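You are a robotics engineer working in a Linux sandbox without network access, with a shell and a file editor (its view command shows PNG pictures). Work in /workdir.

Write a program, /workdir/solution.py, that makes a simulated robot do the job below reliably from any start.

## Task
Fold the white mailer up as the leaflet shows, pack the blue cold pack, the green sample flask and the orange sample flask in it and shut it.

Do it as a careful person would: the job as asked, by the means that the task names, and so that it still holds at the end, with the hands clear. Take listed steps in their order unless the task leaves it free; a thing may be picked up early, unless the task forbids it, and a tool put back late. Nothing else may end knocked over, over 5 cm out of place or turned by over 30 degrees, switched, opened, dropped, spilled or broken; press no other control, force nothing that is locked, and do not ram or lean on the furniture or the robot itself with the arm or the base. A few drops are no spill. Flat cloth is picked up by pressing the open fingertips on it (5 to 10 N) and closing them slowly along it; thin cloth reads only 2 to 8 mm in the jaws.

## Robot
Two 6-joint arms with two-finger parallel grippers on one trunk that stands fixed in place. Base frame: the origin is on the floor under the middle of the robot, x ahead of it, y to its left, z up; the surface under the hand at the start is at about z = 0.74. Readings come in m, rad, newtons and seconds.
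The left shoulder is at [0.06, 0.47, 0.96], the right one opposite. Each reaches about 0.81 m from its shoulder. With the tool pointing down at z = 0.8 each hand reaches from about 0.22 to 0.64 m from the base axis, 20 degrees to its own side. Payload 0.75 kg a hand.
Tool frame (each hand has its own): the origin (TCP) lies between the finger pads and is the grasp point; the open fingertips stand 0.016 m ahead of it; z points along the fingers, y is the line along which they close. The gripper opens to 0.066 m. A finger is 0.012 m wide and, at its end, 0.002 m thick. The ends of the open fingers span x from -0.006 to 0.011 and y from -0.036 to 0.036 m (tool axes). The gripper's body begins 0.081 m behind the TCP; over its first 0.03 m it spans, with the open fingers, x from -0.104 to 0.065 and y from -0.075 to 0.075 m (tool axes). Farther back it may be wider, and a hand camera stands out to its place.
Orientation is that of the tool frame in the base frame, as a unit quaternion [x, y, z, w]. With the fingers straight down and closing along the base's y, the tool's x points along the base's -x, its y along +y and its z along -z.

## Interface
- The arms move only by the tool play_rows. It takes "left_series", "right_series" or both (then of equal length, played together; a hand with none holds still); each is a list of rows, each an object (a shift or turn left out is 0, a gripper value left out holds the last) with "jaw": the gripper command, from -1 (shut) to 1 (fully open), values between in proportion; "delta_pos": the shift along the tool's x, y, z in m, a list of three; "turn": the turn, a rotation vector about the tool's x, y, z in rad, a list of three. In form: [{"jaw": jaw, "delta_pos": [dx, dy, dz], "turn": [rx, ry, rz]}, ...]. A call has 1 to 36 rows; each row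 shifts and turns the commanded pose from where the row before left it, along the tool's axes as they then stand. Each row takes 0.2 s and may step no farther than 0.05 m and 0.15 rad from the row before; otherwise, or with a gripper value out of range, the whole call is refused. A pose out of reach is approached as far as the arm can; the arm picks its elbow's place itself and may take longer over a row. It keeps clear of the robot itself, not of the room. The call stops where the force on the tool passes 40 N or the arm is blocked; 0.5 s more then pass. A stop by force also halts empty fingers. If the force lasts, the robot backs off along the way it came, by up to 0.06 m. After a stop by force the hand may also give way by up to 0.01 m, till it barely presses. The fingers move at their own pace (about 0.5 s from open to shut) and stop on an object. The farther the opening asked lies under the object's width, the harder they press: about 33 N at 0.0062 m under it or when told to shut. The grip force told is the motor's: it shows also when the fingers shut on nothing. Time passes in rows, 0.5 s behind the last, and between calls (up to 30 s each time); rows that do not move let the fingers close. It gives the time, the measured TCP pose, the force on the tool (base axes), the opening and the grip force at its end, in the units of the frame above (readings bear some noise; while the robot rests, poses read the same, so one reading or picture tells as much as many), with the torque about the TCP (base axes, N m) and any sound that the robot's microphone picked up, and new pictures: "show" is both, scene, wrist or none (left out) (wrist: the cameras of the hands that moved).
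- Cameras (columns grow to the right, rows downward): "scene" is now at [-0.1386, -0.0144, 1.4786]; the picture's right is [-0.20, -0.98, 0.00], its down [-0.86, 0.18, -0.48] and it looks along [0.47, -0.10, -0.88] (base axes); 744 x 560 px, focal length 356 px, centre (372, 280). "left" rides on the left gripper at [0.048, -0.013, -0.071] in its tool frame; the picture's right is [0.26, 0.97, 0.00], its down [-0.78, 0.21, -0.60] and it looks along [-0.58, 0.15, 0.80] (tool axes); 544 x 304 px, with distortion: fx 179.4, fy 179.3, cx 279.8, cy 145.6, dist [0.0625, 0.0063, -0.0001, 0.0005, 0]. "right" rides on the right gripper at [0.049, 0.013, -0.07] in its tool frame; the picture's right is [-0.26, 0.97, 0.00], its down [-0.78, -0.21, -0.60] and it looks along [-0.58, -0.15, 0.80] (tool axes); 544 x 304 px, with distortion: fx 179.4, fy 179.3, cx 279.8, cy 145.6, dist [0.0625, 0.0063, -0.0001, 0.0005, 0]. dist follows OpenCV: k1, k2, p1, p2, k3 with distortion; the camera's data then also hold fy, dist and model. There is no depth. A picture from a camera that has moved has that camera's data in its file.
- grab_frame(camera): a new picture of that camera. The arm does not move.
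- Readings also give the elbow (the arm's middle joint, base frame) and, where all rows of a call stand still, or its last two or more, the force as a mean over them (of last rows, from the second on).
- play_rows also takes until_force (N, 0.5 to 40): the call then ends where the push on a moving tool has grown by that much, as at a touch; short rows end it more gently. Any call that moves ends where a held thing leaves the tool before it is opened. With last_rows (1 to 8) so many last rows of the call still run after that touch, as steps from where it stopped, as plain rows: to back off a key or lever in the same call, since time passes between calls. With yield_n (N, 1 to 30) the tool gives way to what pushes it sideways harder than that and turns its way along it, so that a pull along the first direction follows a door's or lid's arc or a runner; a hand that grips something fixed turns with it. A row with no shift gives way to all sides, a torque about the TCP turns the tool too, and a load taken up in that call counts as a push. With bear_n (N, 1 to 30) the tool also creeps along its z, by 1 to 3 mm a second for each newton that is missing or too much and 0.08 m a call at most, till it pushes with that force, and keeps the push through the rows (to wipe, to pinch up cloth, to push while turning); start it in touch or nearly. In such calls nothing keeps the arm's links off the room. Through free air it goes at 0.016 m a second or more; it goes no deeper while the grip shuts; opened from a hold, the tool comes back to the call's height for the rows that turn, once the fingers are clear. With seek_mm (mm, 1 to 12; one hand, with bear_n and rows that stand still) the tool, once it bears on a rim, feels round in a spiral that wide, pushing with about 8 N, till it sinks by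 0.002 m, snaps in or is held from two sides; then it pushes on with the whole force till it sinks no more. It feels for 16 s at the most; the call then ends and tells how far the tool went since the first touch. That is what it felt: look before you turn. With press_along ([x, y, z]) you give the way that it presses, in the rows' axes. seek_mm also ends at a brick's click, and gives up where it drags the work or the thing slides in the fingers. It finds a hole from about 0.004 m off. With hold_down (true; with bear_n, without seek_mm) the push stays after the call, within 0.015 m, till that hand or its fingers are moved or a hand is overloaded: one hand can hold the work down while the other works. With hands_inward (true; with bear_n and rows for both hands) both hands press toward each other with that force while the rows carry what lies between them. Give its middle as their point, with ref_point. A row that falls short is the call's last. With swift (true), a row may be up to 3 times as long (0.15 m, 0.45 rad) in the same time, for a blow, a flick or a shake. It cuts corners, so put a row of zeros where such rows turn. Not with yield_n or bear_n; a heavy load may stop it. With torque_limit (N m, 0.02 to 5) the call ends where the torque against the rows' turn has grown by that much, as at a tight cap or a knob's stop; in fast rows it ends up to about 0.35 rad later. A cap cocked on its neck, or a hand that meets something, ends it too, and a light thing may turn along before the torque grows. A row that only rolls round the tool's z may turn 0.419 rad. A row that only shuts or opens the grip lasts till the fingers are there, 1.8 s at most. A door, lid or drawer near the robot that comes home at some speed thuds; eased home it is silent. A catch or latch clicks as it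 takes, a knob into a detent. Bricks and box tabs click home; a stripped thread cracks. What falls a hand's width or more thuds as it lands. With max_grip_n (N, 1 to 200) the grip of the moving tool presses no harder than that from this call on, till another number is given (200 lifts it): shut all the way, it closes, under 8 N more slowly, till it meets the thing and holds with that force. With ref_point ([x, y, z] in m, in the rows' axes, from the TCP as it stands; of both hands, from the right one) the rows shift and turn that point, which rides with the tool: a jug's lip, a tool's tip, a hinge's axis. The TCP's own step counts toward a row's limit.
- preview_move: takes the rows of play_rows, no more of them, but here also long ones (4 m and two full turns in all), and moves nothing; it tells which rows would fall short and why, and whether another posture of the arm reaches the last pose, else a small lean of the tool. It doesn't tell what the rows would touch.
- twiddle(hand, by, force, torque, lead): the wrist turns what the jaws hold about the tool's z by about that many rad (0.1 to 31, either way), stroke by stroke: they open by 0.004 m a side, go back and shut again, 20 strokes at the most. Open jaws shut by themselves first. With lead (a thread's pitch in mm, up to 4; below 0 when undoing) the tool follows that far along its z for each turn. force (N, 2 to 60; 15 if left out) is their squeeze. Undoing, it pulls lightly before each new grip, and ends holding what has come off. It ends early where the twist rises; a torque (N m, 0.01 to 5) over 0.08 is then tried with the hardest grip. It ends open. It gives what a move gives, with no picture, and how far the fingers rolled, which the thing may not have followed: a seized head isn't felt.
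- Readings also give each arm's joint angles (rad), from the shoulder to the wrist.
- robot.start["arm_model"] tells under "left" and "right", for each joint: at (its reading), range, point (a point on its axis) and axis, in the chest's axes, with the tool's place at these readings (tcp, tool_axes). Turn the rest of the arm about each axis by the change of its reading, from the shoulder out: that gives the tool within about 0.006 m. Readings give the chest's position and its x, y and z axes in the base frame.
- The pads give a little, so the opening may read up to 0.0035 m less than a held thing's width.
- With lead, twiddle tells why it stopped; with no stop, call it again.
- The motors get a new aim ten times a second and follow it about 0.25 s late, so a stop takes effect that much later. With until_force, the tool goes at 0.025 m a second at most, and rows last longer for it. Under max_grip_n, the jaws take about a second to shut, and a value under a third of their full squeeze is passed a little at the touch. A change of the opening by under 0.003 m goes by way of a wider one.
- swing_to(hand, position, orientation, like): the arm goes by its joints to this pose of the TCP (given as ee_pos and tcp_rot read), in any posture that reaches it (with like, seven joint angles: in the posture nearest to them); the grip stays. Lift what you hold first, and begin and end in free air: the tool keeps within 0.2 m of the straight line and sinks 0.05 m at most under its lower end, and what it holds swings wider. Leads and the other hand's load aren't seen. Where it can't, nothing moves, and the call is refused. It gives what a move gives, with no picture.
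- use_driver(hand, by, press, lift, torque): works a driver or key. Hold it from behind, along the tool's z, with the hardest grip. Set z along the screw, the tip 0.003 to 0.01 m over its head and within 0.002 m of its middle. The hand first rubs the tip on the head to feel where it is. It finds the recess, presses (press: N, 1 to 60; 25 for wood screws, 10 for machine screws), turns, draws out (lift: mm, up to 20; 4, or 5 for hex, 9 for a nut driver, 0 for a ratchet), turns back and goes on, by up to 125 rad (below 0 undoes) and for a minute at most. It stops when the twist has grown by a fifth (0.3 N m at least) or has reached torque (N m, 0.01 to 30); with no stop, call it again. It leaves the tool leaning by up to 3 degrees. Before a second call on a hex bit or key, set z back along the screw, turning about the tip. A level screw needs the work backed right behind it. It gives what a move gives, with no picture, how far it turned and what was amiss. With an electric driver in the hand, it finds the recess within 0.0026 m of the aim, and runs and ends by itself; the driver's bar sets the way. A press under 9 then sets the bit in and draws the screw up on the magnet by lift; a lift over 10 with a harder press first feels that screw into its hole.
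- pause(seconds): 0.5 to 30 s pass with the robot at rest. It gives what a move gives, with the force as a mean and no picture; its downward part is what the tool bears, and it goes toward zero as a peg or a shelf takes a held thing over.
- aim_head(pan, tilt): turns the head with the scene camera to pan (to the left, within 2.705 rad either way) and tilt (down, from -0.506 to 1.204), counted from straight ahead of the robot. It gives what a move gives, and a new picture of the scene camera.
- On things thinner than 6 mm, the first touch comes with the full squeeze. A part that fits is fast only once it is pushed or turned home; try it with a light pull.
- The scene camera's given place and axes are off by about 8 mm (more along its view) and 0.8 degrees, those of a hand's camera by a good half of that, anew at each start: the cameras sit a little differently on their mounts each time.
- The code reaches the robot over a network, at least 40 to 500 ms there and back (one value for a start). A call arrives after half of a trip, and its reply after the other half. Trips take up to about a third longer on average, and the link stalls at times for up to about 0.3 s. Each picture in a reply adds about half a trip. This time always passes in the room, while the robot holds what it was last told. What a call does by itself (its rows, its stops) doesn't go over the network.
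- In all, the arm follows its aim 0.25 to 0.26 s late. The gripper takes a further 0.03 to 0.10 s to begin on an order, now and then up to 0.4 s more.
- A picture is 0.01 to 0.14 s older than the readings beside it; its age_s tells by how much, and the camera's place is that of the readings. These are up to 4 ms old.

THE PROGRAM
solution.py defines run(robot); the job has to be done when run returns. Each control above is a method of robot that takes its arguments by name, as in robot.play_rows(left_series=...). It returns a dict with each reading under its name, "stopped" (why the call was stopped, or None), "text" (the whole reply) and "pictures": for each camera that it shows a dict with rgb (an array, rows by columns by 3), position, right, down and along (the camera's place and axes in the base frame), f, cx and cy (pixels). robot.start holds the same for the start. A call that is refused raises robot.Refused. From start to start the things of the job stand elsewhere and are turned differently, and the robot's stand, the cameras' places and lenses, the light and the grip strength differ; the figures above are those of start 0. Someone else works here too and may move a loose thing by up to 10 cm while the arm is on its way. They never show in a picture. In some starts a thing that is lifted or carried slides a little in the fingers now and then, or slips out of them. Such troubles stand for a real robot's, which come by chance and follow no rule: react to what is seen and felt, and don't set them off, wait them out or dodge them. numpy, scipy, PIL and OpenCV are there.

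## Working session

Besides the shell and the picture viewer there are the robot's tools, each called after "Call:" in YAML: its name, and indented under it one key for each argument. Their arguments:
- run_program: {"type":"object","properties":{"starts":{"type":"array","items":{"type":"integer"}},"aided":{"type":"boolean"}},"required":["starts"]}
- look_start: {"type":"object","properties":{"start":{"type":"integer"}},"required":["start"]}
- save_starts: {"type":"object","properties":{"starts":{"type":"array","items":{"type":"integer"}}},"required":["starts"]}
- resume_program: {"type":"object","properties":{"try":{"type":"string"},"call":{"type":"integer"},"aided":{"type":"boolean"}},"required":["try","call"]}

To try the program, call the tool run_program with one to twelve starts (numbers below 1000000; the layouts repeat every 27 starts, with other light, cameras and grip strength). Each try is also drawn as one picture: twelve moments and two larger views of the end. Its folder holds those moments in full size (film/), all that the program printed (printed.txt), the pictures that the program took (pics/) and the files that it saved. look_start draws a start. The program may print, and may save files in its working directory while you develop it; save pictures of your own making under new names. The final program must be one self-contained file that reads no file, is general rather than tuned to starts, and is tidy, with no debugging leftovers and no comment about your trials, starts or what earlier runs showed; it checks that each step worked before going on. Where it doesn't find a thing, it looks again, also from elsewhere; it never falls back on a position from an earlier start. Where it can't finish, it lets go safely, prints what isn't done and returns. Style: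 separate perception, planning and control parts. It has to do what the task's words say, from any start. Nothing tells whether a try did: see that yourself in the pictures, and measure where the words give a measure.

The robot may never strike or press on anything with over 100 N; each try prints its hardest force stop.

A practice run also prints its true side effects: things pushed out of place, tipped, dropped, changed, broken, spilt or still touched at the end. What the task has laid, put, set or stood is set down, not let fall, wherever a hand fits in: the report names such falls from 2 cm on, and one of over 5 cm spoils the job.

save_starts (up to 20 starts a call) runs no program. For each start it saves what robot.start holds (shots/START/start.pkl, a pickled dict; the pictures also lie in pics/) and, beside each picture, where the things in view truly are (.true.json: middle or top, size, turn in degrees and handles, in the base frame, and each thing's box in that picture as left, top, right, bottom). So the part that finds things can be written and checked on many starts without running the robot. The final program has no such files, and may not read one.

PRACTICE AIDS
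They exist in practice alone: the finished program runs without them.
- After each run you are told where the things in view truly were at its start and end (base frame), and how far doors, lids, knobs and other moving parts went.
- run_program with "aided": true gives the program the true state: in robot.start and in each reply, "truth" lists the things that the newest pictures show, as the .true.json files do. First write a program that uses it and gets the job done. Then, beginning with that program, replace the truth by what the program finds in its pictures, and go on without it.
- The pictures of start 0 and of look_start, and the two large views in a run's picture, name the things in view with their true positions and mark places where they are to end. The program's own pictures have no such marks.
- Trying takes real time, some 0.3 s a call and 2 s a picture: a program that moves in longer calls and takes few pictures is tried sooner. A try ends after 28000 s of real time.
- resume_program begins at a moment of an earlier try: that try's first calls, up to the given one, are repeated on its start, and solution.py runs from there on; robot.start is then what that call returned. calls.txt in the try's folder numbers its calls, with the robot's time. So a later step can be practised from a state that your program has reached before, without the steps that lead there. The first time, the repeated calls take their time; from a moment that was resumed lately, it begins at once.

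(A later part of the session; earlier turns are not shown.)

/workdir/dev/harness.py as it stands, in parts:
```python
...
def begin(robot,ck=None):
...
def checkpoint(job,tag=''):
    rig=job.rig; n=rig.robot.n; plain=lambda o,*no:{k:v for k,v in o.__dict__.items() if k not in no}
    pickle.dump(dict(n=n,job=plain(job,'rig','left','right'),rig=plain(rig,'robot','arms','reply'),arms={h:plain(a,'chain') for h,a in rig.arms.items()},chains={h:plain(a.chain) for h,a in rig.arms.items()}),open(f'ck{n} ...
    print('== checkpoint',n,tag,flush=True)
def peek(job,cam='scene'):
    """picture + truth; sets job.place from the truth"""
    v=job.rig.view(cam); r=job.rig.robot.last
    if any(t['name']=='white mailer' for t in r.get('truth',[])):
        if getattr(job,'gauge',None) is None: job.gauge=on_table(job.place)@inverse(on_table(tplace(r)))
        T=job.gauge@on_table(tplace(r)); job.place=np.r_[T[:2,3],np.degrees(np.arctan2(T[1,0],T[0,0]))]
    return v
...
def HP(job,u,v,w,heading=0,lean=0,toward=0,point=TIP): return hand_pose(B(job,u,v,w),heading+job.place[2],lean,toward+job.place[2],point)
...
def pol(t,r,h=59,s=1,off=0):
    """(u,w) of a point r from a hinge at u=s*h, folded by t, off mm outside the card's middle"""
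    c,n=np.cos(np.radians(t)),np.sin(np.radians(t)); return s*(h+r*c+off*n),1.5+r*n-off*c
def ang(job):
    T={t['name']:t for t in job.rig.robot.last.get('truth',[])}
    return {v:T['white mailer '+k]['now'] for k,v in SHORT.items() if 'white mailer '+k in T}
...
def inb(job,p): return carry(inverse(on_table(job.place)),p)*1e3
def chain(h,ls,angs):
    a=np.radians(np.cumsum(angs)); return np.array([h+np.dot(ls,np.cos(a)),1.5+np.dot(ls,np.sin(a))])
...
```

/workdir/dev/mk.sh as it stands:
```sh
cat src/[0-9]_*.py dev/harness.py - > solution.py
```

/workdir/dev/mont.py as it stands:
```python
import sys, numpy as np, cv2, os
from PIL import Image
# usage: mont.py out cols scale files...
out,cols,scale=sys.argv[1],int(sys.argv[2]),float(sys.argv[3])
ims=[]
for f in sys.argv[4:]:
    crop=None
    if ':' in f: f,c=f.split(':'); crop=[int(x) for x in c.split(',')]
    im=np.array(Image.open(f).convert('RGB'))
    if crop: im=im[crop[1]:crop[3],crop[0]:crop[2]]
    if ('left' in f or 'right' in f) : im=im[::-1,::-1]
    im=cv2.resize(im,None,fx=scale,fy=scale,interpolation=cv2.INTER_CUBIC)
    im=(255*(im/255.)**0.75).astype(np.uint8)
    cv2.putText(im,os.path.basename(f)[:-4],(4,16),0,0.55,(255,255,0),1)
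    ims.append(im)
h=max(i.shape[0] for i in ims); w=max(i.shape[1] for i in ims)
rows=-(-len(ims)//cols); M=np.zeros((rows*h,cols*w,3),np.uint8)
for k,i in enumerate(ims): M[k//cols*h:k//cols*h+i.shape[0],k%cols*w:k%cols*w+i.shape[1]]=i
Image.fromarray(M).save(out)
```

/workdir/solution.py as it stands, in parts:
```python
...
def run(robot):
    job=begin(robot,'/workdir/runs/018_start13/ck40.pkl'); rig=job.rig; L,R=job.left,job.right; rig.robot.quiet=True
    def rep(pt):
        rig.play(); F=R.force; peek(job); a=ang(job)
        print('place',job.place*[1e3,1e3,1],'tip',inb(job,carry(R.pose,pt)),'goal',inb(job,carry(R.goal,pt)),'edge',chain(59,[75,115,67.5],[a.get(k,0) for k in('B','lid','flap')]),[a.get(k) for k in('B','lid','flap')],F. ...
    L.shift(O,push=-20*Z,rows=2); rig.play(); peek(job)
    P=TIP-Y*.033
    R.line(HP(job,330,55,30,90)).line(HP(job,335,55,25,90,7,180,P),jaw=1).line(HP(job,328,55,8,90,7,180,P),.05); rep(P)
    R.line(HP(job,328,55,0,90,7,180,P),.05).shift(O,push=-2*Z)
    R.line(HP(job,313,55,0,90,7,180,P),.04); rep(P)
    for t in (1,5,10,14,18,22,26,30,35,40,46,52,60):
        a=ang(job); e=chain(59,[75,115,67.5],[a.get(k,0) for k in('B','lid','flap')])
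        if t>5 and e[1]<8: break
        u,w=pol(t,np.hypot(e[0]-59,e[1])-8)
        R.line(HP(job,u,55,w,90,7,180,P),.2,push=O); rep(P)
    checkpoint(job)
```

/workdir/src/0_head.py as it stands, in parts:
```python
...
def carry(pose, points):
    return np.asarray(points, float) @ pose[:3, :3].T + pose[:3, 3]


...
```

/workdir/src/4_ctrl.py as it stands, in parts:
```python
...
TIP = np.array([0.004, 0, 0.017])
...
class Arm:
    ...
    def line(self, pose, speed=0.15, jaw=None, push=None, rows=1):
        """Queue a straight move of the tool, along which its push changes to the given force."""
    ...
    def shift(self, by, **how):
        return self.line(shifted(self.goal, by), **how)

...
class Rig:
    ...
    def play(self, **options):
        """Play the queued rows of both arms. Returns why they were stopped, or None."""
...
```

Call:
resume_program:
  try: "018_start13"
  call: 40
  aided: true

```text
start 13: the program ran to its end; ended at 88 s after 18 calls; force stops 0; side effects: sample box left side is still touched; picture: runs/023_start13/film.png
truly, at the start (base frame, m): white mailer middle [0.295, -0.243, 0.741], turned -92.0 degrees; blue cold pack middle [0.355, 0.093, 0.748], turned 11.0 degrees; white mailer inside top [0.299, -0.243, 0.743], turned -92.0 degrees; green sample flask middle [0.508, -0.024, 0.749], turned -65.0 degrees; orange sample flask middle [0.545, -0.453, 0.749], turned -124.0 degrees; white mailer right back ear middle [0.386, -0.362, 0.741], turned to 0.0 degrees (shut 90.0, open 0.0); white mailer right lid wing middle [0.482, -0.359, 0.741], turned to 0.0 degrees (shut 90.0, open 0.0); white mailer left inner wall middle [0.303, -0.031, 0.741], turned to 0.0 degrees (shut 90.0, open 0.0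); white mailer left wall top middle [0.301, -0.071, 0.741], turned to 0.0 degrees (shut 90.0, open 0.0); white mailer left outer wall middle [0.3, -0.112, 0.741], turned to -0.0 degrees (shut 90.0, open 0.0); white mailer right wall top middle [0.289, -0.414, 0.741], turned to 0.0 degrees (shut 90.0, open 0.0); white mailer right outer wall middle [0.291, -0.374, 0.741], turned to -0.0 degrees (shut 90.0, open 0.0); white mailer right inner wall middle [0.288, -0.455, 0.741], turned to 0.0 degrees (shut 90.0, open 0.0); white mailer back wall middle [0.392, -0.246, 0.741], turned to -0.0 degrees (shut 90.0, open 0.0); white mailer lid middle [0.487, -0.249, 0.741], turned to -0.0 degrees (shut 90.0, open 0.0); white mailer left front ear middle [0.204, -0.123, 0.741], turned to -0.0 degrees (shut 90.0, open 0.0)
truly, at the end (base frame, m): white mailer middle [0.246, -0.239, 0.742], turned -98.0 degrees; blue cold pack middle [0.355, 0.093, 0.748], turned 11.0 degrees; white mailer inside top [0.25, -0.239, 0.743], turned -98.0 degrees; green sample flask middle [0.508, -0.024, 0.749], turned -65.0 degrees; orange sample flask middle [0.545, -0.453, 0.749], turned -124.0 degrees; white mailer left wall top middle [0.271, -0.069, 0.741], turned to 1.3 degrees (shut 90.0, open 0.0); white mailer left outer wall middle [0.265, -0.109, 0.741], turned to -0.1 degrees (shut 90.0, open 0.0); white mailer left inner wall middle [0.277, -0.029, 0.742], turned to 0.0 degrees (shut 90.0, open 0.0); white mailer left front ear middle [0.169, -0.11, 0.742], turned to 0.0 degrees (shut 90.0, open 0.0); white mailer left back ear middle [0.357, -0.137, 0.742], turned to 0.0 degrees (shut 90.0, open 0.0); white mailer tuck flap middle [0.525, -0.28, 0.742], turned to 1.0 degrees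 (shut 90.0, open 0.0); white mailer left lid wing middle [0.451, -0.158, 0.742], turned to -0.0 degrees (shut 90.0, open 0.0); white mailer lid middle [0.435, -0.267, 0.742], turned to -0.7 degrees (shut 90.0, open 0.0); white mailer front wall middle [0.151, -0.225, 0.742], turned to 0.1 degrees (shut 90.0, open 0.0); white mailer back wall middle [0.342, -0.253, 0.742], turned to 0.3 degrees (shut 90.0, open 0.0); white mailer right lid wing middle [0.419, -0.376, 0.742], turned to -0.1 degrees (shut 90.0, open 0.0)
truly, parts that move: white mailer right back ear turns from 90 (shut) to 0 (open) degrees: 0 at the start, 0 to 0 on the way, 0 at the end; white mailer right lid wing turns from 90 (shut) to 0 (open) degrees: 0 at the start, -0.1 to 0 on the way, -0.1 at the end; white mailer left inner wall turns from 90 (shut) to 0 (open) degrees: 0 at the start, 0 to 0 on the way, 0 at the end; white mailer left wall top turns from 90 (shut) to 0 (open) degrees: 0 at the start, 0 to 1.3 on the way, 1.3 at the end; white mailer left outer wall turns from 90 (shut) to 0 (open) degrees: -0 at the start, -0.1 to -0 on the way, -0.1 at the end; white mailer right wall top turns from 90 (shut) to 0 (open) degrees: 0 at the start, 0 to 0 on the way, 0 at the end; white mailer right outer wall turns from 90 (shut) to 0 (open) degrees: -0 at the start, -0 to -0 on the way, -0 at the end; white mailer right inner wall turns from 90 (shut) to 0 (open) degrees: 0 at the start, 0 to 0 on the way, 0 at the end
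```

```bash
cd /workdir; cat $(ls -d runs/* | tail -1)/log.txt
```

```text
place [ 260.  -237.2   -5.8] tip [327.4  53.4   2.8] goal [328.  55.   8.] edge [316.5   1.1] [-0.1, 0.0, 0.0] [18.  9. -4.] L [ -2.3 148.7   5.1]
place [ 260.  -237.2   -5.8] tip [319.1  51.8  -0.7] goal [313.  55.   0.] edge [316.5   1.1] [-0.1, 0.0, 0.0] [18.  7. -2.] L [ -2.3 148.7   5.1]
place [ 258.3 -236.7   -6.3] tip [317.   51.4   3.4] goal [309.7  57.2   5.9] edge [316.5   5.2] [0.4, 0.6, 0.0] [21.  7. -4.] L [ -2.1 148.5   5.1]
place [ 257.3 -236.7   -6.3] tip [316.5  50.2  20.8] goal [308.6  55.1  23.2] edge [315.5  22.7] [2.4, 3.1, 0.5] [19.  6. -4.] L [ -1.4 148.8   5.3]
place [ 255.9 -236.7   -7.2] tip [313.3  52.9  41.4] goal [305.2  59.9  44.8] edge [312.8  42.9] [4.9, 5.5, 1.8] [19.  6. -3.] L [ -2.6 148.9   5.3]
place [ 254.3 -236.9   -7.4] tip [309.6  51.   59.4] goal [302.4  56.4  61.8] edge [308.8  60.9] [6.8, 8.1, 3.2] [17.  6. -3.] L [ -1.7 149.4   5.2]
place [ 252.5 -236.9   -8.1] tip [304.7  51.9  75.6] goal [297.   59.   78.5] edge [303.9  77.3] [9.0, 10.0, 4.2] [18.  5. -2.] L [ -2.  149.6   5.2]
place [ 251.7 -236.9   -8.4] tip [289.1  56.8  89.6] goal [290.2  56.6  94.7] edge [316.5   1.8] [0.3, -0.7, 1.0] [13.  8. -3.] L [ -2.1 149.7   5.3]
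== checkpoint 58 
```

```bash
cd /workdir; sh dev/mk.sh <<'E'
def run(robot):
    job=begin(robot,'/workdir/runs/018_start13/ck40.pkl'); rig=job.rig; L,R=job.left,job.right; rig.robot.quiet=True
    def rep(pt,cam='scene'):
        rig.play(); F=R.force; peek(job,cam); a=ang(job)
        print('place',job.place*[1e3,1e3,1],'tip',inb(job,carry(R.pose,pt)),'goal',inb(job,carry(R.goal,pt)),'edge',chain(59,[75,115,67.5],[a.get(k,0) for k in('B','lid','flap')]),[a.get(k) for k in('B','lid','flap')],F.round(),'L',inb(job,L.tip),flush=True)
    L.shift(O,push=O).shift(.02*Z).line(HP(job,-10,60,20,-90,38,-90)).line(HP(job,-10,60,3,-90,38,-90),.05).shift(O,push=-20*Z,rows=2); rig.play(); peek(job)
    P=TIP-Y*.033
    for comp,ts in ((8,(1,8,14,16,17,18,19,20,21,22,24,26,30,35,40)),(16,(1,8,14,16,18,20,22,24,26,30,35,40,46,52,60))):
        R.shift(.02*Z).line(HP(job,335,50,25,90,7,180,P),jaw=1).line(HP(job,328,50,8,90,7,180,P),.05)
        R.line(HP(job,328,50,0,90,7,180,P),.05).shift(O,push=-2*Z)
        R.line(HP(job,313,50,0,90,7,180,P),.04); rep(P)
        for t in ts:
            a=ang(job); e=chain(59,[75,115,67.5],[a.get(k,0) for k in('B','lid','flap')])
            if t>8 and e[1]<15: break
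            u,w=pol(t,np.hypot(e[0]-59,e[1])-comp)
            R.line(HP(job,u,50+comp/2,w,90,7,180,P),.2,push=O); rep(P)
        else: break
    checkpoint(job)
E
```

```text
(no output)
```

Call:
resume_program:
  try: "018_start13"
  call: 40
  aided: true

```text
start 13: the program ran to its end; ended at 118 s after 58 calls; force stops 0; side effects: sample box is still touched; sample box flap is still touched; picture: runs/024_start13/film.png
truly, at the start (base frame, m): white mailer middle [0.295, -0.243, 0.741], turned -92.0 degrees; blue cold pack middle [0.355, 0.093, 0.748], turned 11.0 degrees; white mailer inside top [0.299, -0.243, 0.743], turned -92.0 degrees; green sample flask middle [0.508, -0.024, 0.749], turned -65.0 degrees; orange sample flask middle [0.545, -0.453, 0.749], turned -124.0 degrees; white mailer right back ear middle [0.386, -0.362, 0.741], turned to 0.0 degrees (shut 90.0, open 0.0); white mailer right lid wing middle [0.482, -0.359, 0.741], turned to 0.0 degrees (shut 90.0, open 0.0); white mailer left inner wall middle [0.303, -0.031, 0.741], turned to 0.0 degrees (shut 90.0, open 0.0); white mailer left wall top middle [0.301, -0.071, 0.741], turned to 0.0 degrees (shut 90.0, open 0.0); white mailer left outer wall middle [0.3, -0.112, 0.741], turned to -0.0 degrees (shut 90.0, open 0.0); white mailer right wall top middle [0.289, -0.414, 0.741], turned to 0.0 degrees (shut 90.0, open 0.0); white mailer right outer wall middle [0.291, -0.374, 0.741], turned to -0.0 degrees (shut 90.0, open 0.0); white mailer right inner wall middle [0.288, -0.455, 0.741], turned to 0.0 degrees (shut 90.0, open 0.0); white mailer back wall middle [0.392, -0.246, 0.741], turned to -0.0 degrees (shut 90.0, open 0.0); white mailer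 lid middle [0.487, -0.249, 0.741], turned to -0.0 degrees (shut 90.0, open 0.0); white mailer left front ear middle [0.204, -0.123, 0.741], turned to -0.0 degrees (shut 90.0, open 0.0)
truly, at the end (base frame, m): white mailer middle [0.248, -0.239, 0.742], turned -99.0 degrees; blue cold pack middle [0.355, 0.093, 0.748], turned 11.0 degrees; white mailer inside top [0.252, -0.24, 0.743], turned -99.0 degrees; green sample flask middle [0.508, -0.024, 0.749], turned -65.0 degrees; orange sample flask middle [0.545, -0.453, 0.749], turned -124.0 degrees; white mailer left outer wall middle [0.268, -0.11, 0.742], turned to 0.0 degrees (shut 90.0, open 0.0); white mailer tuck flap middle [0.412, -0.265, 0.909], turned to 6.0 degrees (shut 90.0, open 0.0); white mailer left front ear middle [0.172, -0.11, 0.742], turned to 0.0 degrees (shut 90.0, open 0.0); white mailer left wall top middle [0.274, -0.069, 0.742], turned to 0.4 degrees (shut 90.0, open 0.0); white mailer front wall middle [0.153, -0.224, 0.742], turned to 0.3 degrees (shut 90.0, open 0.0); white mailer left back ear middle [0.358, -0.138, 0.753], turned to 0.0 degrees (shut 90.0, open 0.0); white mailer back wall middle [0.341, -0.254, 0.753], turned to 18.4 degrees (shut 90.0, open 0.0); white mailer left lid wing middle [0.408, -0.153, 0.82], turned to -0.1 degrees (shut 90.0, open 0.0); white mailer lid middle [0.391, -0.261, 0.821], turned to 56.3 degrees (shut 90.0, open 0.0); white mailer left inner wall middle [0.28, -0.03, 0.742], turned to 0.0 degrees (shut 90.0, open 0.0); white mailer right outer wall middle [0.228, -0.369, 0.742], turned to 0.6 degrees (shut 90.0, open 0.0)
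truly, parts that move: white mailer right back ear turns from 90 (shut) to 0 (open) degrees: 0 at the start, 0 to 0 on the way, 0 at the end; white mailer right lid wing turns from 90 (shut) to 0 (open) degrees: 0 at the start, 0 to 0.1 on the way, -0 at the end; white mailer left inner wall turns from 90 (shut) to 0 (open) degrees: 0 at the start, 0 to 0 on the way, 0 at the end; white mailer left wall top turns from 90 (shut) to 0 (open) degrees: 0 at the start, 0 to 0.5 on the way, 0.4 at the end; white mailer left outer wall turns from 90 (shut) to 0 (open) degrees: -0 at the start, -0.1 to 0.1 on the way, 0 at the end; white mailer right wall top turns from 90 (shut) to 0 (open) degrees: 0 at the start, 0 to 0 on the way, 0 at the end; white mailer right outer wall turns from 90 (shut) to 0 (open) degrees: -0 at the start, -0 to 0.6 on the way, 0.6 at the end; white mailer right inner wall turns from 90 (shut) to 0 (open) degrees: 0 at the start, 0 to 0 on the way, 0 at the end
```

```bash
cd /workdir; cat $(ls -d runs/* | tail -1)/log.txt
```

```text
place [ 260.6 -238.    -5.3] tip [318.2  45.7  -0.5] goal [313.1  48.4   0. ] edge [316.5   1.5] [-0.0, -0.0, 0.0] [18.  6. -1.] L [-11.2  60.8   6.1]
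place [ 259.9 -237.5   -5.8] tip [317.   46.9   2.9] goal [308.7  56.2   5.9] edge [316.5   5.2] [0.4, 0.6, 0.0] [20.  6. -5.] L [-11.3  60.6   6. ]
place [ 259.4 -237.2   -6. ] tip [314.9  47.1  32.9] goal [306.5  54.7  36.2] edge [314.1  34.8] [3.9, 4.5, 1.3] [16.  5. -4.] L [-11.1  60.5   6.3]
place [ 259.  -237.5   -6.3] tip [309.8  48.2  58.3] goal [301.1  56.   61.9] edge [309.   60.2] [7.0, 7.7, 2.9] [18.  5. -2.] L [-11.3  60.9   6.3]
place [ 258.6 -237.2   -6.7] tip [307.   48.9  67.7] goal [298.6  55.5  70.2] edge [306.4  69.3] [7.8, 9.2, 3.8] [18.  5. -4.] L [-11.3  60.7   6.3]
place [ 258.2 -237.2   -6.5] tip [305.7  47.1  72.1] goal [297.6  53.2  74.3] edge [304.8  74.3] [8.3, 10.0, 4.2] [18.  6. -3.] L [-10.8  60.9   6.3]
place [ 257.9 -237.2   -6.6] tip [304.2  47.1  76.6] goal [295.7  54.5  78.4] edge [303.5  78.1] [8.8, 10.5, 4.4] [18.  6. -2.] L [-10.8  60.9   6.2]
place [ 257.9 -237.2   -6.6] tip [302.6  47.   80.8] goal [294.1  54.   82.4] edge [301.9  82.4] [9.3, 11.1, 4.8] [19.  6. -1.] L [-10.8  60.9   6.2]
place [ 257.9 -237.2   -6.6] tip [301.2  46.4  84.6] goal [292.5  54.   86.5] edge [300.4  86.2] [9.6, 11.8, 5.2] [18.  6. -3.] L [-10.9  61.    6.1]
place [ 257.9 -237.2   -6.6] tip [299.6  46.4  88.8] goal [290.8  54.   90.5] edge [298.7  90.4] [10.3, 12.2, 5.3] [18.  6. -2.] L [-11.   61.    6.2]
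place [ 257.6 -237.2   -6.7] tip [298.3  46.6  92.2] goal [289.3  54.4  94.5] edge [297.3  93.9] [10.9, 12.5, 5.4] [18.  6. -2.] L [-10.8  61.1   6.2]
place [ 257.6 -237.2   -6.7] tip [284.   54.8  96.5] goal [285.7  54.1 102.4] edge [316.5   2. ] [0.4, -0.7, 0.8] [15.  8. -3.] L [-10.8  61.1   6.1]
place [ 257.6 -237.2   -6.7] tip [317.8  47.7  -0.5] goal [313.   49.9   0. ] edge [316.5   2. ] [0.4, -0.7, 0.8] [16.  7. -1.] L [-10.8  61.3   6.1]
place [ 256.9 -236.9   -7.2] tip [316.7  47.7   7.1] goal [300.7  60.4   5.7] edge [316.3   9.6] [0.6, 1.4, 0.8] [22.  4. -4.] L [-10.9  61.1   6.1]
place [ 255.9 -237.4   -7.7] tip [314.   49.1  36.5] goal [298.5  61.6  35.1] edge [313.3  39.1] [3.6, 5.9, 2.4] [16.  1. -3.] L [-10.8  61.5   6.2]
place [ 255.1 -237.4   -8. ] tip [308.1  48.1  62.1] goal [293.7  59.6  59.9] edge [307.3  64.7] [6.0, 9.9, 4.8] [19.  4. -3.] L [-10.7  61.5   6.2]
place [ 254.5 -237.6   -8.1] tip [305.7  48.   70.3] goal [290.7  58.7  67.8] edge [304.5  73. ] [6.4, 11.6, 6.1] [19.  4. -2.] L [-10.4  61.9   6.2]
place [ 253.9 -237.4   -8.5] tip [302.   48.5  78.8] goal [287.6  59.9  75.7] edge [301.   81.5] [6.7, 13.2, 8.5] [10. -1. -1.] L [-10.5  61.9   5.9]
place [ 253.6 -237.4   -8.7] tip [299.2  48.3  86.5] goal [284.1  58.7  83.4] edge [298.   88.8] [7.4, 14.6, 8.8] [16.  2. -2.] L [-10.5  61.9   5.9]
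place [ 253.6 -237.4   -8.7] tip [295.6  47.5  93.6] goal [280.5  58.   91. ] edge [294.9  95.8] [8.3, 15.7, 8.9] [19.  3. -0.] L [-10.6  61.9   5.9]
place [ 253.6 -237.4   -8.7] tip [291.4  47.6 101.7] goal [277.   58.   98.6] edge [290.5 103.8] [8.3, 18.6, 8.9] [17.  4. -1.] L [-10.8  62.    5.9]
place [ 253.3 -237.3   -8.7] tip [287.2  47.7 108.9] goal [272.9  58.3 105.7] edge [285.8 111.2] [7.9, 21.9, 8.9] [17.  4.  0.] L [-10.5  62.    5.9]
place [ 253.3 -237.3   -8.7] tip [276.7  47.8 121.9] goal [263.9  58.  119.8] edge [275.1 125.2] [7.2, 28.4, 8.9] [16.  4.  1.] L [-10.6  62.    5.9]
place [ 253.2 -237.4   -8.8] tip [257.2  51.4 135.7] goal [250.4  58.5 135.5] edge [256.4 144.6] [6.7, 38.0, 7.7] [13.  4. -0.] L [-10.6  62.1   5.9]
place [ 253.2 -237.4   -8.8] tip [239.1  53.3 146.8] goal [234.2  58.  148.5] edge [240.  161.2] [9.4, 42.3, 6.3] [14.  5. -0.] L [-10.7  62.1   5.9]
place [ 253.2 -237.4   -8.8] tip [220.5  53.6 161.3] goal [216.3  58.  164.4] edge [221.9 176.5] [12.6, 45.6, 6.3] [13.  5. -1.] L [-10.7  62.1   5.9]
place [ 253.2 -237.4   -8.8] tip [200.3  54.1 174.5] goal [197.   58.  178.1] edge [201.2 189.4] [15.1, 50.1, 6.2] [12.  5. -1.] L [-10.7  62.1   5.9]
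place [ 253.2 -237.4   -8.8] tip [171.9  55.2 189.7] goal [169.4  58.  192.7] edge [171.4 202.7] [18.4, 56.3, 6.0] [11.  6. -0.] L [-10.7  62.1   5.9]
== checkpoint 98 
```

```bash
cd /workdir; sh dev/mk.sh <<'E'
def run(robot):
    job=begin(robot,'/workdir/runs/024_start13/ck98.pkl'); rig=job.rig; L,R=job.left,job.right; rig.robot.quiet=True
    def rep(pt=TIP,cam='scene'):
        s=rig.play(); F=R.force; peek(job,cam); a=ang(job)
        print(s or '','place',job.place*[1e3,1e3,1],'tip',inb(job,carry(R.pose,pt)),'goal',inb(job,carry(R.goal,pt)),[a.get(k) for k in('B','lid','flap')],F.round(),'L',inb(job,L.tip),flush=True)
    P=TIP-Y*.033
    R.line(HP(job,230,40,175,90,7,180,P)).line(HP(job,300,20,170,90,0,180,P)); rep()
    R.line(HP(job,300,0,120,90,0,180),jaw=-1); rep()
    R.line(HP(job,285,-30,50,90,15,180)).line(HP(job,230,-30,30,90,35,180)); rep()
    def go(t,r,lean,sp=.1,off=4):
        u,w=pol(t,r,off=off); R.line(HP(job,u,-30,w,90,lean,180),sp)
    R.line(HP(job,160,-30,25,90,45,180),.1); rep()
    go(30,70,48); rep()
    go(60,65,48); rep()
    go(20,90,48); rep()
    go(60,65,48); go(90,65,45); rep()
    go(50,70,48); rep()
    go(90,65,45); go(110,65,45); rep()
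    go(65,70,48); rep()
    go(90,65,45);go(120,65,45); rep()
    go(75,70,48); rep()
    checkpoint(job)
E
```

```text
(no output)
```

Call:
resume_program:
  try: "024_start13"
  call: 98
  aided: true

```text
start 13: the program ran to its end; ended at 143 s after 26 calls; force stops 0; side effects: sample box is still touched; picture: runs/025_start13/film.png
truly, at the start (base frame, m): white mailer middle [0.295, -0.243, 0.741], turned -92.0 degrees; blue cold pack middle [0.355, 0.093, 0.748], turned 11.0 degrees; white mailer inside top [0.299, -0.243, 0.743], turned -92.0 degrees; green sample flask middle [0.508, -0.024, 0.749], turned -65.0 degrees; orange sample flask middle [0.545, -0.453, 0.749], turned -124.0 degrees; white mailer right back ear middle [0.386, -0.362, 0.741], turned to 0.0 degrees (shut 90.0, open 0.0); white mailer right lid wing middle [0.482, -0.359, 0.741], turned to 0.0 degrees (shut 90.0, open 0.0); white mailer left inner wall middle [0.303, -0.031, 0.741], turned to 0.0 degrees (shut 90.0, open 0.0); white mailer left wall top middle [0.301, -0.071, 0.741], turned to 0.0 degrees (shut 90.0, open 0.0); white mailer left outer wall middle [0.3, -0.112, 0.741], turned to -0.0 degrees (shut 90.0, open 0.0); white mailer right wall top middle [0.289, -0.414, 0.741], turned to 0.0 degrees (shut 90.0, open 0.0); white mailer right outer wall middle [0.291, -0.374, 0.741], turned to -0.0 degrees (shut 90.0, open 0.0); white mailer right inner wall middle [0.288, -0.455, 0.741], turned to 0.0 degrees (shut 90.0, open 0.0); white mailer back wall middle [0.392, -0.246, 0.741], turned to -0.0 degrees (shut 90.0, open 0.0); white mailer lid middle [0.487, -0.249, 0.741], turned to -0.0 degrees (shut 90.0, open 0.0); white mailer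 left front ear middle [0.204, -0.123, 0.741], turned to -0.0 degrees (shut 90.0, open 0.0)
truly, at the end (base frame, m): white mailer middle [0.247, -0.239, 0.741], turned -99.0 degrees; blue cold pack middle [0.355, 0.093, 0.748], turned 11.0 degrees; white mailer inside top [0.251, -0.24, 0.743], turned -99.0 degrees; green sample flask middle [0.508, -0.024, 0.749], turned -65.0 degrees; orange sample flask middle [0.545, -0.453, 0.749], turned -124.0 degrees; white mailer left outer wall middle [0.268, -0.11, 0.742], turned to 0.0 degrees (shut 90.0, open 0.0); white mailer back wall middle [0.342, -0.255, 0.742], turned to 1.0 degrees (shut 90.0, open 0.0); white mailer left front ear middle [0.172, -0.109, 0.742], turned to 0.0 degrees (shut 90.0, open 0.0); white mailer left wall top middle [0.275, -0.07, 0.742], turned to 0.4 degrees (shut 90.0, open 0.0); white mailer front wall middle [0.152, -0.223, 0.742], turned to 0.3 degrees (shut 90.0, open 0.0); white mailer lid middle [0.433, -0.27, 0.761], turned to 17.2 degrees (shut 90.0, open 0.0); white mailer left back ear middle [0.36, -0.14, 0.742], turned to 0.1 degrees (shut 90.0, open 0.0); white mailer right back ear middle [0.322, -0.37, 0.742], turned to 0.3 degrees (shut 90.0, open 0.0); white mailer right lid wing middle [0.414, -0.379, 0.761], turned to -0.0 degrees (shut 90.0, open 0.0); white mailer left inner wall middle [0.281, -0.03, 0.742], turned to 0.0 degrees (shut 90.0, open 0.0); white mailer right outer wall middle [0.225, -0.368, 0.742], turned to 0.5 degrees (shut 90.0, open 0.0)
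truly, parts that move: white mailer right back ear turns from 90 (shut) to 0 (open) degrees: 0 at the start, 0 to 0.3 on the way, 0.3 at the end; white mailer right lid wing turns from 90 (shut) to 0 (open) degrees: 0 at the start, 0 to 0.1 on the way, -0 at the end; white mailer left inner wall turns from 90 (shut) to 0 (open) degrees: 0 at the start, 0 to 0 on the way, 0 at the end; white mailer left wall top turns from 90 (shut) to 0 (open) degrees: 0 at the start, 0 to 0.5 on the way, 0.4 at the end; white mailer left outer wall turns from 90 (shut) to 0 (open) degrees: -0 at the start, -0.1 to 0.1 on the way, 0 at the end; white mailer right wall top turns from 90 (shut) to 0 (open) degrees: 0 at the start, -0.2 to 0 on the way, -0.2 at the end; white mailer right outer wall turns from 90 (shut) to 0 (open) degrees: -0 at the start, -0 to 0.6 on the way, 0.5 at the end; white mailer right inner wall turns from 90 (shut) to 0 (open) degrees: 0 at the start, 0 to 0 on the way, 0 at the end
```

```bash
cd /workdir; cat $(ls -d runs/* | tail -1)/log.txt
```

```text
 place [ 253.2 -237.4   -8.8] tip [266.2  18.4 168.6] goal [267.  20. 170.] [1.2, 19.3, 1.0] [-12.  -6.  -2.] L [-10.6  62.1   5.8]
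 place [ 253.3 -237.3   -8.7] tip [299.5  -0.8 118.5] goal [299.9  -0.5 120. ] [1.2, 19.3, 1.0] [-13.  -4.   1.] L [-10.6  62.    5.8]
 place [ 253.3 -237.3   -8.7] tip [231.  -29.9  29.2] goal [230. -30.  30.] [-0.0, 14.9, 0.3] [-14.  -3.   3.] L [-10.7  62.1   5.8]
 place [ 252.7 -237.3   -8.9] tip [161.8 -28.5  22.4] goal [160.7 -29.3  25. ] [-0.0, 12.1, -0.7] [12.  3. -6.] L [-10.4  62.1   5.8]
 place [ 252.7 -237.3   -8.9] tip [125.5 -28.5  32. ] goal [121.6 -30.   33. ] [-0.0, 18.1, -0.7] [12.  3. -5.] L [-10.4  62.2   5.8]
 place [ 252.3 -237.6   -9.2] tip [ 97.3 -28.4  54.3] goal [ 95.4 -29.2  55.8] [1.1, 21.9, None] [ 9.  3. -4.] L [-10.5  62.5   5.8]
 place [ 252.3 -237.6   -9.2] tip [143.9 -28.7  27.8] goal [144.9 -30.   28.5] [-0.0, 13.0, -0.7] [-10.  -2.   4.] L [-10.6  62.5   5.8]
 place [ 252.2 -237.6   -9.4] tip [ 64.  -29.9  65.3] goal [ 63.2 -29.8  66.5] [1.0, 17.2, None] [ 8.  3. -5.] L [-10.6  62.5   5.8]
 place [ 252.3 -237.6   -9.2] tip [106.3 -30.4  51.9] goal [106.9 -30.3  52.6] [1.0, 17.2, None] [-9. -2.  3.] L [-10.5  62.5   5.8]
 place [ 252.2 -237.6   -9.4] tip [ 42.5 -30.   62.6] goal [ 40.7 -29.9  63.9] [1.0, 17.2, None] [ 8.  3. -5.] L [-10.6  62.5   5.8]
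 place [ 252.2 -237.6   -9.4] tip [ 92.3 -29.7  62.6] goal [ 92.2 -30.   63.3] [1.0, 17.2, None] [-8. -2.  3.] L [-10.6  62.5   5.8]
 place [ 252.2 -237.6   -9.4] tip [ 30.9 -30.6  59. ] goal [ 30.  -30.   59.8] [1.0, 17.2, None] [ 8.  2. -5.] L [-10.6  62.5   5.8]
 place [ 252.4 -237.6   -9.4] tip [ 80.7 -28.9  68.1] goal [ 80.8 -30.   68.1] [1.0, 17.2, None] [-9. -2.  3.] L [-10.8  62.5   5.8]
== checkpoint 124 
```

```bash
cd /workdir; sh dev/mk.sh <<'E'
def run(robot):
    job=begin(robot,'/workdir/runs/025_start13/ck124.pkl'); rig=job.rig; L,R=job.left,job.right; rig.robot.quiet=True
    def rep(pt=TIP,cam='scene'):
        s=rig.play(); F=R.force; peek(job,cam); a=ang(job)
        print(s or '','place',job.place*[1e3,1e3,1],'tip',inb(job,carry(R.pose,pt)),'goal',inb(job,carry(R.goal,pt)),[a.get(k) for k in('B','lid','flap','Rw','RBe')],F.round(),'L',inb(job,L.tip),flush=True)
    R.line(HP(job,100,-45,120,90,30,180)).line(HP(job,322,-45,110,60,15,140)).line(HP(job,322,-45,20,60,20,140)); rep()
    R.line(HP(job,300,-45,30,60,30,140),.1).line(HP(job,270,-45,70,60,45,140),.1); rep()
    R.line(HP(job,200,-45,80,70,45,150),.1); rep()
    R.line(HP(job,140,-45,65,80,45,170),.1); rep()
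    def go(t,r,lean,sp=.1,off=4):
        u,w=pol(t,r,off=off); R.line(HP(job,u,-30,w,90,lean,180),sp)
    go(60,65,48); rep()
    go(90,65,45); rep()
    go(50,75,48); go(20,90,48); rep()
    go(60,65,48); go(90,65,45); go(115,65,45); rep()
    go(80,70,48); go(40,75,48); rep()
    go(90,65,45);go(115,65,45); go(135,65,35); rep()
    go(90,70,45); go(55,70,48); rep()
    checkpoint(job)
E
```

```text
(no output)
```

Call:
resume_program:
  try: "025_start13"
  call: 124
  aided: true

```text
start 13: the program ran to its end; ended at 169 s after 22 calls; force stops 0; side effects: sample box is still touched; sample box lid is still touched; picture: runs/026_start13/film.png
truly, at the start (base frame, m): white mailer middle [0.295, -0.243, 0.741], turned -92.0 degrees; blue cold pack middle [0.355, 0.093, 0.748], turned 11.0 degrees; white mailer inside top [0.299, -0.243, 0.743], turned -92.0 degrees; green sample flask middle [0.508, -0.024, 0.749], turned -65.0 degrees; orange sample flask middle [0.545, -0.453, 0.749], turned -124.0 degrees; white mailer right back ear middle [0.386, -0.362, 0.741], turned to 0.0 degrees (shut 90.0, open 0.0); white mailer right lid wing middle [0.482, -0.359, 0.741], turned to 0.0 degrees (shut 90.0, open 0.0); white mailer left inner wall middle [0.303, -0.031, 0.741], turned to 0.0 degrees (shut 90.0, open 0.0); white mailer left wall top middle [0.301, -0.071, 0.741], turned to 0.0 degrees (shut 90.0, open 0.0); white mailer left outer wall middle [0.3, -0.112, 0.741], turned to -0.0 degrees (shut 90.0, open 0.0); white mailer right wall top middle [0.289, -0.414, 0.741], turned to 0.0 degrees (shut 90.0, open 0.0); white mailer right outer wall middle [0.291, -0.374, 0.741], turned to -0.0 degrees (shut 90.0,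 open 0.0); white mailer right inner wall middle [0.288, -0.455, 0.741], turned to 0.0 degrees (shut 90.0, open 0.0); white mailer back wall middle [0.392, -0.246, 0.741], turned to -0.0 degrees (shut 90.0, open 0.0); white mailer lid middle [0.487, -0.249, 0.741], turned to -0.0 degrees (shut 90.0, open 0.0); white mailer left front ear middle [0.204, -0.123, 0.741], turned to -0.0 degrees (shut 90.0, open 0.0)
truly, at the end (base frame, m): white mailer middle [0.229, -0.242, 0.741], turned -111.0 degrees; blue cold pack middle [0.355, 0.093, 0.748], turned 11.0 degrees; white mailer inside top [0.233, -0.244, 0.743], turned -111.0 degrees; green sample flask middle [0.508, -0.024, 0.749], turned -65.0 degrees; orange sample flask middle [0.545, -0.453, 0.749], turned -124.0 degrees; white mailer lid middle [0.328, -0.28, 0.794], turned to 117.8 degrees (shut 90.0, open 0.0); white mailer left outer wall middle [0.275, -0.12, 0.742], turned to 0.0 degrees (shut 90.0, open 0.0); white mailer back wall middle [0.32, -0.276, 0.743], turned to 1.7 degrees (shut 90.0, open 0.0); white mailer tuck flap middle [0.29, -0.265, 0.875], turned to -7.5 degrees (shut 90.0, open 0.0); white mailer right lid wing middle [0.29, -0.383, 0.794], turned to -1.3 degrees (shut 90.0, open 0.0); white mailer left front ear middle [0.181, -0.1, 0.742], turned to 0.0 degrees (shut 90.0, open 0.0); white mailer left wall top middle [0.29, -0.082, 0.742], turned to 0.4 degrees (shut 90.0, open 0.0); white mailer left back ear middle [0.359, -0.167, 0.743], turned to 0.2 degrees (shut 90.0, open 0.0); white mailer front wall middle [0.139, -0.209, 0.742], turned to 0.4 degrees (shut 90.0, open 0.0); white mailer right back ear middle [0.278, -0.385, 0.743], turned to 0.4 degrees (shut 90.0, open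 0.0); white mailer left lid wing middle [0.369, -0.178, 0.795], turned to -6.2 degrees (shut 90.0, open 0.0)
truly, parts that move: white mailer right back ear turns from 90 (shut) to 0 (open) degrees: 0 at the start, 0 to 0.4 on the way, 0.4 at the end; white mailer right lid wing turns from 90 (shut) to 0 (open) degrees: 0 at the start, -5.4 to 0 on the way, -1.3 at the end; white mailer left inner wall turns from 90 (shut) to 0 (open) degrees: 0 at the start, 0 to 0 on the way, 0 at the end; white mailer left wall top turns from 90 (shut) to 0 (open) degrees: 0 at the start, 0 to 0.4 on the way, 0.4 at the end; white mailer left outer wall turns from 90 (shut) to 0 (open) degrees: -0 at the start, -0 to -0 on the way, 0 at the end; white mailer right wall top turns from 90 (shut) to 0 (open) degrees: 0 at the start, -0.2 to 0 on the way, -0.2 at the end; white mailer right outer wall turns from 90 (shut) to 0 (open) degrees: -0 at the start, -0 to 0.6 on the way, 0.5 at the end; white mailer right inner wall turns from 90 (shut) to 0 (open) degrees: 0 at the start, 0 to 0 on the way, 0 at the end
```

```bash
cd /workdir; cat $(ls -d runs/* | tail -1)/log.txt
```

```text
 place [ 252.4 -237.6   -9.4] tip [320.2 -42.5  19.3] goal [322. -45.  20.] [1.0, 17.3, -0.7, -0.0, None] [-14.  -1.   3.] L [-10.8  62.6   5.8]
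 place [ 248.  -238.4  -11.9] tip [276.1 -31.2  66.9] goal [275.8 -31.5  70. ] [4.6, 31.7, 1.2, -0.0, None] [15.  1. -4.] L [-10.4  63.2   5.9]
 place [ 248.  -238.4  -11.9] tip [201.4 -44.9  77.5] goal [200. -45.  80.] [11.6, 44.2, 1.7, -0.0, 0.4] [12.  1. -5.] L [-10.4  63.2   6. ]
 place [ 248.3 -238.4  -11.8] tip [154.9 -53.   75.9] goal [139.6 -45.3  65. ] [-0.1, 77.1, -2.4, -0.0, 0.4] [12. -6. 10.] L [-10.5  63.3   5.9]
 place [ 249.6 -237.9  -11.1] tip [ 97.  -34.2  56.1] goal [ 93.4 -31.9  55.8] [7.6, 122.4, -7.1, -0.0, 0.4] [ 4. -1.  3.] L [-10.8  62.9   5.9]
 place [ 249.  -237.9  -11.3] tip [ 68.9 -30.4  66.4] goal [ 63.7 -29.6  66.5] [12.2, 130.5, -7.2, -0.0, 0.4] [11.  1. -2.] L [-10.7  62.9   5.9]
 place [ 249.  -237.9  -11.3] tip [144.  -28.7  28.2] goal [144.9 -30.   28.5] [2.7, 78.3, -7.2, -0.0, 0.4] [-10.  -2.   3.] L [-10.5  62.9   6. ]
 place [ 241.9 -239.8  -15.3] tip [ 61.8 -26.2  65.3] goal [ 43.5 -23.8  62.1] [11.2, 134.4, -7.6, -0.5, 0.4] [17. -3.  2.] L [-10.2  65.7   5.7]
 place [ 241.6 -240.3  -15.5] tip [120.1 -27.5  47.5] goal [119.3 -29.   46.6] [1.1, 107.5, -7.6, -0.9, 0.4] [-7. -1.  4.] L [-9.9 66.3  5.7]
 place [ 236.7 -240.6  -19.2] tip [ 55.5 -28.6  61.3] goal [ 22.3 -27.   50.3] [11.6, 138.6, -7.6, -5.4, 0.4] [ 19. -12.  16.] L [-10.7  67.8   5.3]
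 place [ 235.  -240.7  -20.3] tip [104.3 -25.6  56.9] goal [104.5 -27.3  56.5] [1.7, 117.9, -7.5, -1.3, 0.4] [-7. -1.  4.] L [-9.7 68.7  5.5]
== checkpoint 146 
```

```bash
cd /workdir; sh dev/mk.sh <<'E'
def run(robot):
    job=begin(robot,'/workdir/runs/026_start13/ck146.pkl'); rig=job.rig; L,R=job.left,job.right; rig.robot.quiet=True
    def rep(pt=TIP,cam='scene',play=True):
        s=play and rig.play(); F=R.force; peek(job,cam); a=ang(job)
        print(s or '','place',job.place*[1e3,1e3,1],'tip',inb(job,carry(R.pose,pt)),'goal',inb(job,carry(R.goal,pt)),[a.get(k) for k in('B','lid','flap','Rw','RBe')],F.round(),'L',inb(job,L.tip),flush=True)
    rep(play=False)
    R.line(HP(job,170,-30,40,90,45,170)).line(HP(job,290,-30,40,70,30,150)); rep()
    R.line(HP(job,330,-30,60,70,10,150)); rep()
    rig.robot.pause(seconds=5); rep(play=False)
    rig.robot.pause(seconds=20); rep(play=False)
    checkpoint(job)
E
```

```text
(no output)
```

Call:
resume_program:
  try: "026_start13"
  call: 146
  aided: true

```text
start 13: the program ran to its end; ended at 201 s after 9 calls; force stops 0; side effects: sample box is still touched; picture: runs/027_start13/film.png
truly, at the start (base frame, m): white mailer middle [0.295, -0.243, 0.741], turned -92.0 degrees; blue cold pack middle [0.355, 0.093, 0.748], turned 11.0 degrees; white mailer inside top [0.299, -0.243, 0.743], turned -92.0 degrees; green sample flask middle [0.508, -0.024, 0.749], turned -65.0 degrees; orange sample flask middle [0.545, -0.453, 0.749], turned -124.0 degrees; white mailer right back ear middle [0.386, -0.362, 0.741], turned to 0.0 degrees (shut 90.0, open 0.0); white mailer right lid wing middle [0.482, -0.359, 0.741], turned to 0.0 degrees (shut 90.0, open 0.0); white mailer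 left inner wall middle [0.303, -0.031, 0.741], turned to 0.0 degrees (shut 90.0, open 0.0); white mailer left wall top middle [0.301, -0.071, 0.741], turned to 0.0 degrees (shut 90.0, open 0.0); white mailer left outer wall middle [0.3, -0.112, 0.741], turned to -0.0 degrees (shut 90.0, open 0.0); white mailer right wall top middle [0.289, -0.414, 0.741], turned to 0.0 degrees (shut 90.0, open 0.0); white mailer right outer wall middle [0.291, -0.374, 0.741], turned to -0.0 degrees (shut 90.0, open 0.0); white mailer right inner wall middle [0.288, -0.455, 0.741], turned to 0.0 degrees (shut 90.0, open 0.0); white mailer back wall middle [0.392, -0.246, 0.741], turned to -0.0 degrees (shut 90.0, open 0.0); white mailer lid middle [0.487, -0.249, 0.741], turned to -0.0 degrees (shut 90.0, open 0.0); white mailer left front ear middle [0.204, -0.123, 0.741], turned to -0.0 degrees (shut 90.0, open 0.0)
truly, at the end (base frame, m): white mailer middle [0.23, -0.243, 0.741], turned -111.0 degrees; blue cold pack middle [0.355, 0.093, 0.748], turned 11.0 degrees; white mailer inside top [0.233, -0.244, 0.743], turned -111.0 degrees; green sample flask middle [0.508, -0.024, 0.749], turned -65.0 degrees; orange sample flask middle [0.545, -0.453, 0.749], turned -124.0 degrees; white mailer left outer wall middle [0.276, -0.12, 0.742], turned to 0.1 degrees (shut 90.0, open 0.0); white mailer left front ear middle [0.181, -0.1, 0.742], turned to 0.0 degrees (shut 90.0, open 0.0); white mailer left wall top middle [0.29, -0.082, 0.742], turned to 0.4 degrees (shut 90.0, open 0.0); white mailer left back ear middle [0.36, -0.167, 0.743], turned to 0.2 degrees (shut 90.0, open 0.0); white mailer front wall middle [0.14, -0.209, 0.742], turned to 0.3 degrees (shut 90.0, open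 0.0); white mailer back wall middle [0.32, -0.277, 0.743], turned to 2.0 degrees (shut 90.0, open 0.0); white mailer left inner wall middle [0.304, -0.044, 0.742], turned to -0.0 degrees (shut 90.0, open 0.0); white mailer left lid wing middle [0.406, -0.192, 0.8], turned to -6.2 degrees (shut 90.0, open 0.0); white mailer lid middle [0.365, -0.293, 0.801], turned to 77.3 degrees (shut 90.0, open 0.0); white mailer tuck flap middle [0.385, -0.301, 0.889], turned to -7.5 degrees (shut 90.0, open 0.0); white mailer right lid wing middle [0.327, -0.397, 0.8], turned to -1.2 degrees (shut 90.0, open 0.0)
truly, parts that move: white mailer right back ear turns from 90 (shut) to 0 (open) degrees: 0 at the start, 0 to 0.4 on the way, 0.4 at the end; white mailer right lid wing turns from 90 (shut) to 0 (open) degrees: 0 at the start, -5.4 to 0 on the way, -1.2 at the end; white mailer left inner wall turns from 90 (shut) to 0 (open) degrees: 0 at the start, 0 to 0 on the way, -0 at the end; white mailer left wall top turns from 90 (shut) to 0 (open) degrees: 0 at the start, 0 to 0.4 on the way, 0.4 at the end; white mailer left outer wall turns from 90 (shut) to 0 (open) degrees: -0 at the start, -0 to 0.1 on the way, 0.1 at the end; white mailer right wall top turns from 90 (shut) to 0 (open) degrees: 0 at the start, 0 to 0 on the way, 0 at the end; white mailer right outer wall turns from 90 (shut) to 0 (open) degrees: -0 at the start, -0 to 0.5 on the way, 0.5 at the end; white mailer right inner wall turns from 90 (shut) to 0 (open) degrees: 0 at the start, 0 to 0 on the way, 0 at the end
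```

```bash
cd /workdir; cat $(ls -d runs/* | tail -1)/log.txt; cd runs/026_start13; ls film; python3 ../../dev/mont.py ../../tmp/a.png 4 1.5 $(for f in film/0[2-9]*; do echo $f:270,90,530,400; done)
```

```text
 place [ 235.  -240.7  -20.3] tip [104.8 -25.6  57. ] goal [104.5 -27.3  56.5] [1.7, 117.7, -7.5, -1.3, 0.4] [-7. -1.  4.] L [-9.8 68.7  5.3]
 place [ 235.  -240.9  -20.3] tip [287.8 -27.5  38.8] goal [289.9 -29.9  40. ] [2.0, 77.3, -7.5, -1.3, None] [-11.  -0.   3.] L [-9.9 68.9  5.4]
 place [ 235.  -240.9  -20.3] tip [326.4 -27.7  55.2] goal [330. -30.  60.] [2.0, 77.3, -7.5, -1.3, None] [12.  1. -4.] L [-9.9 68.9  5.4]
 place [ 235.  -240.9  -20.3] tip [326.4 -27.7  55.2] goal [330. -30.  60.] [2.0, 77.3, -7.5, -1.3, None] [12.  1. -4.] L [-9.9 68.9  5.4]
 place [ 235.3 -241.   -20.2] tip [326.1 -28.3  55.2] goal [329.7 -30.6  60. ] [2.0, 77.3, -7.5, -1.2, None] [12.  1. -4.] L [-10.   68.9   5.4]
== checkpoint 155 
00_118s.png
01_125s.png
02_139s.png
03_143s.png
04_149s.png
05_151s.png
06_155s.png
07_157s.png
08_162s.png
09_164s.png
10_169s.png
11_169s.png
```

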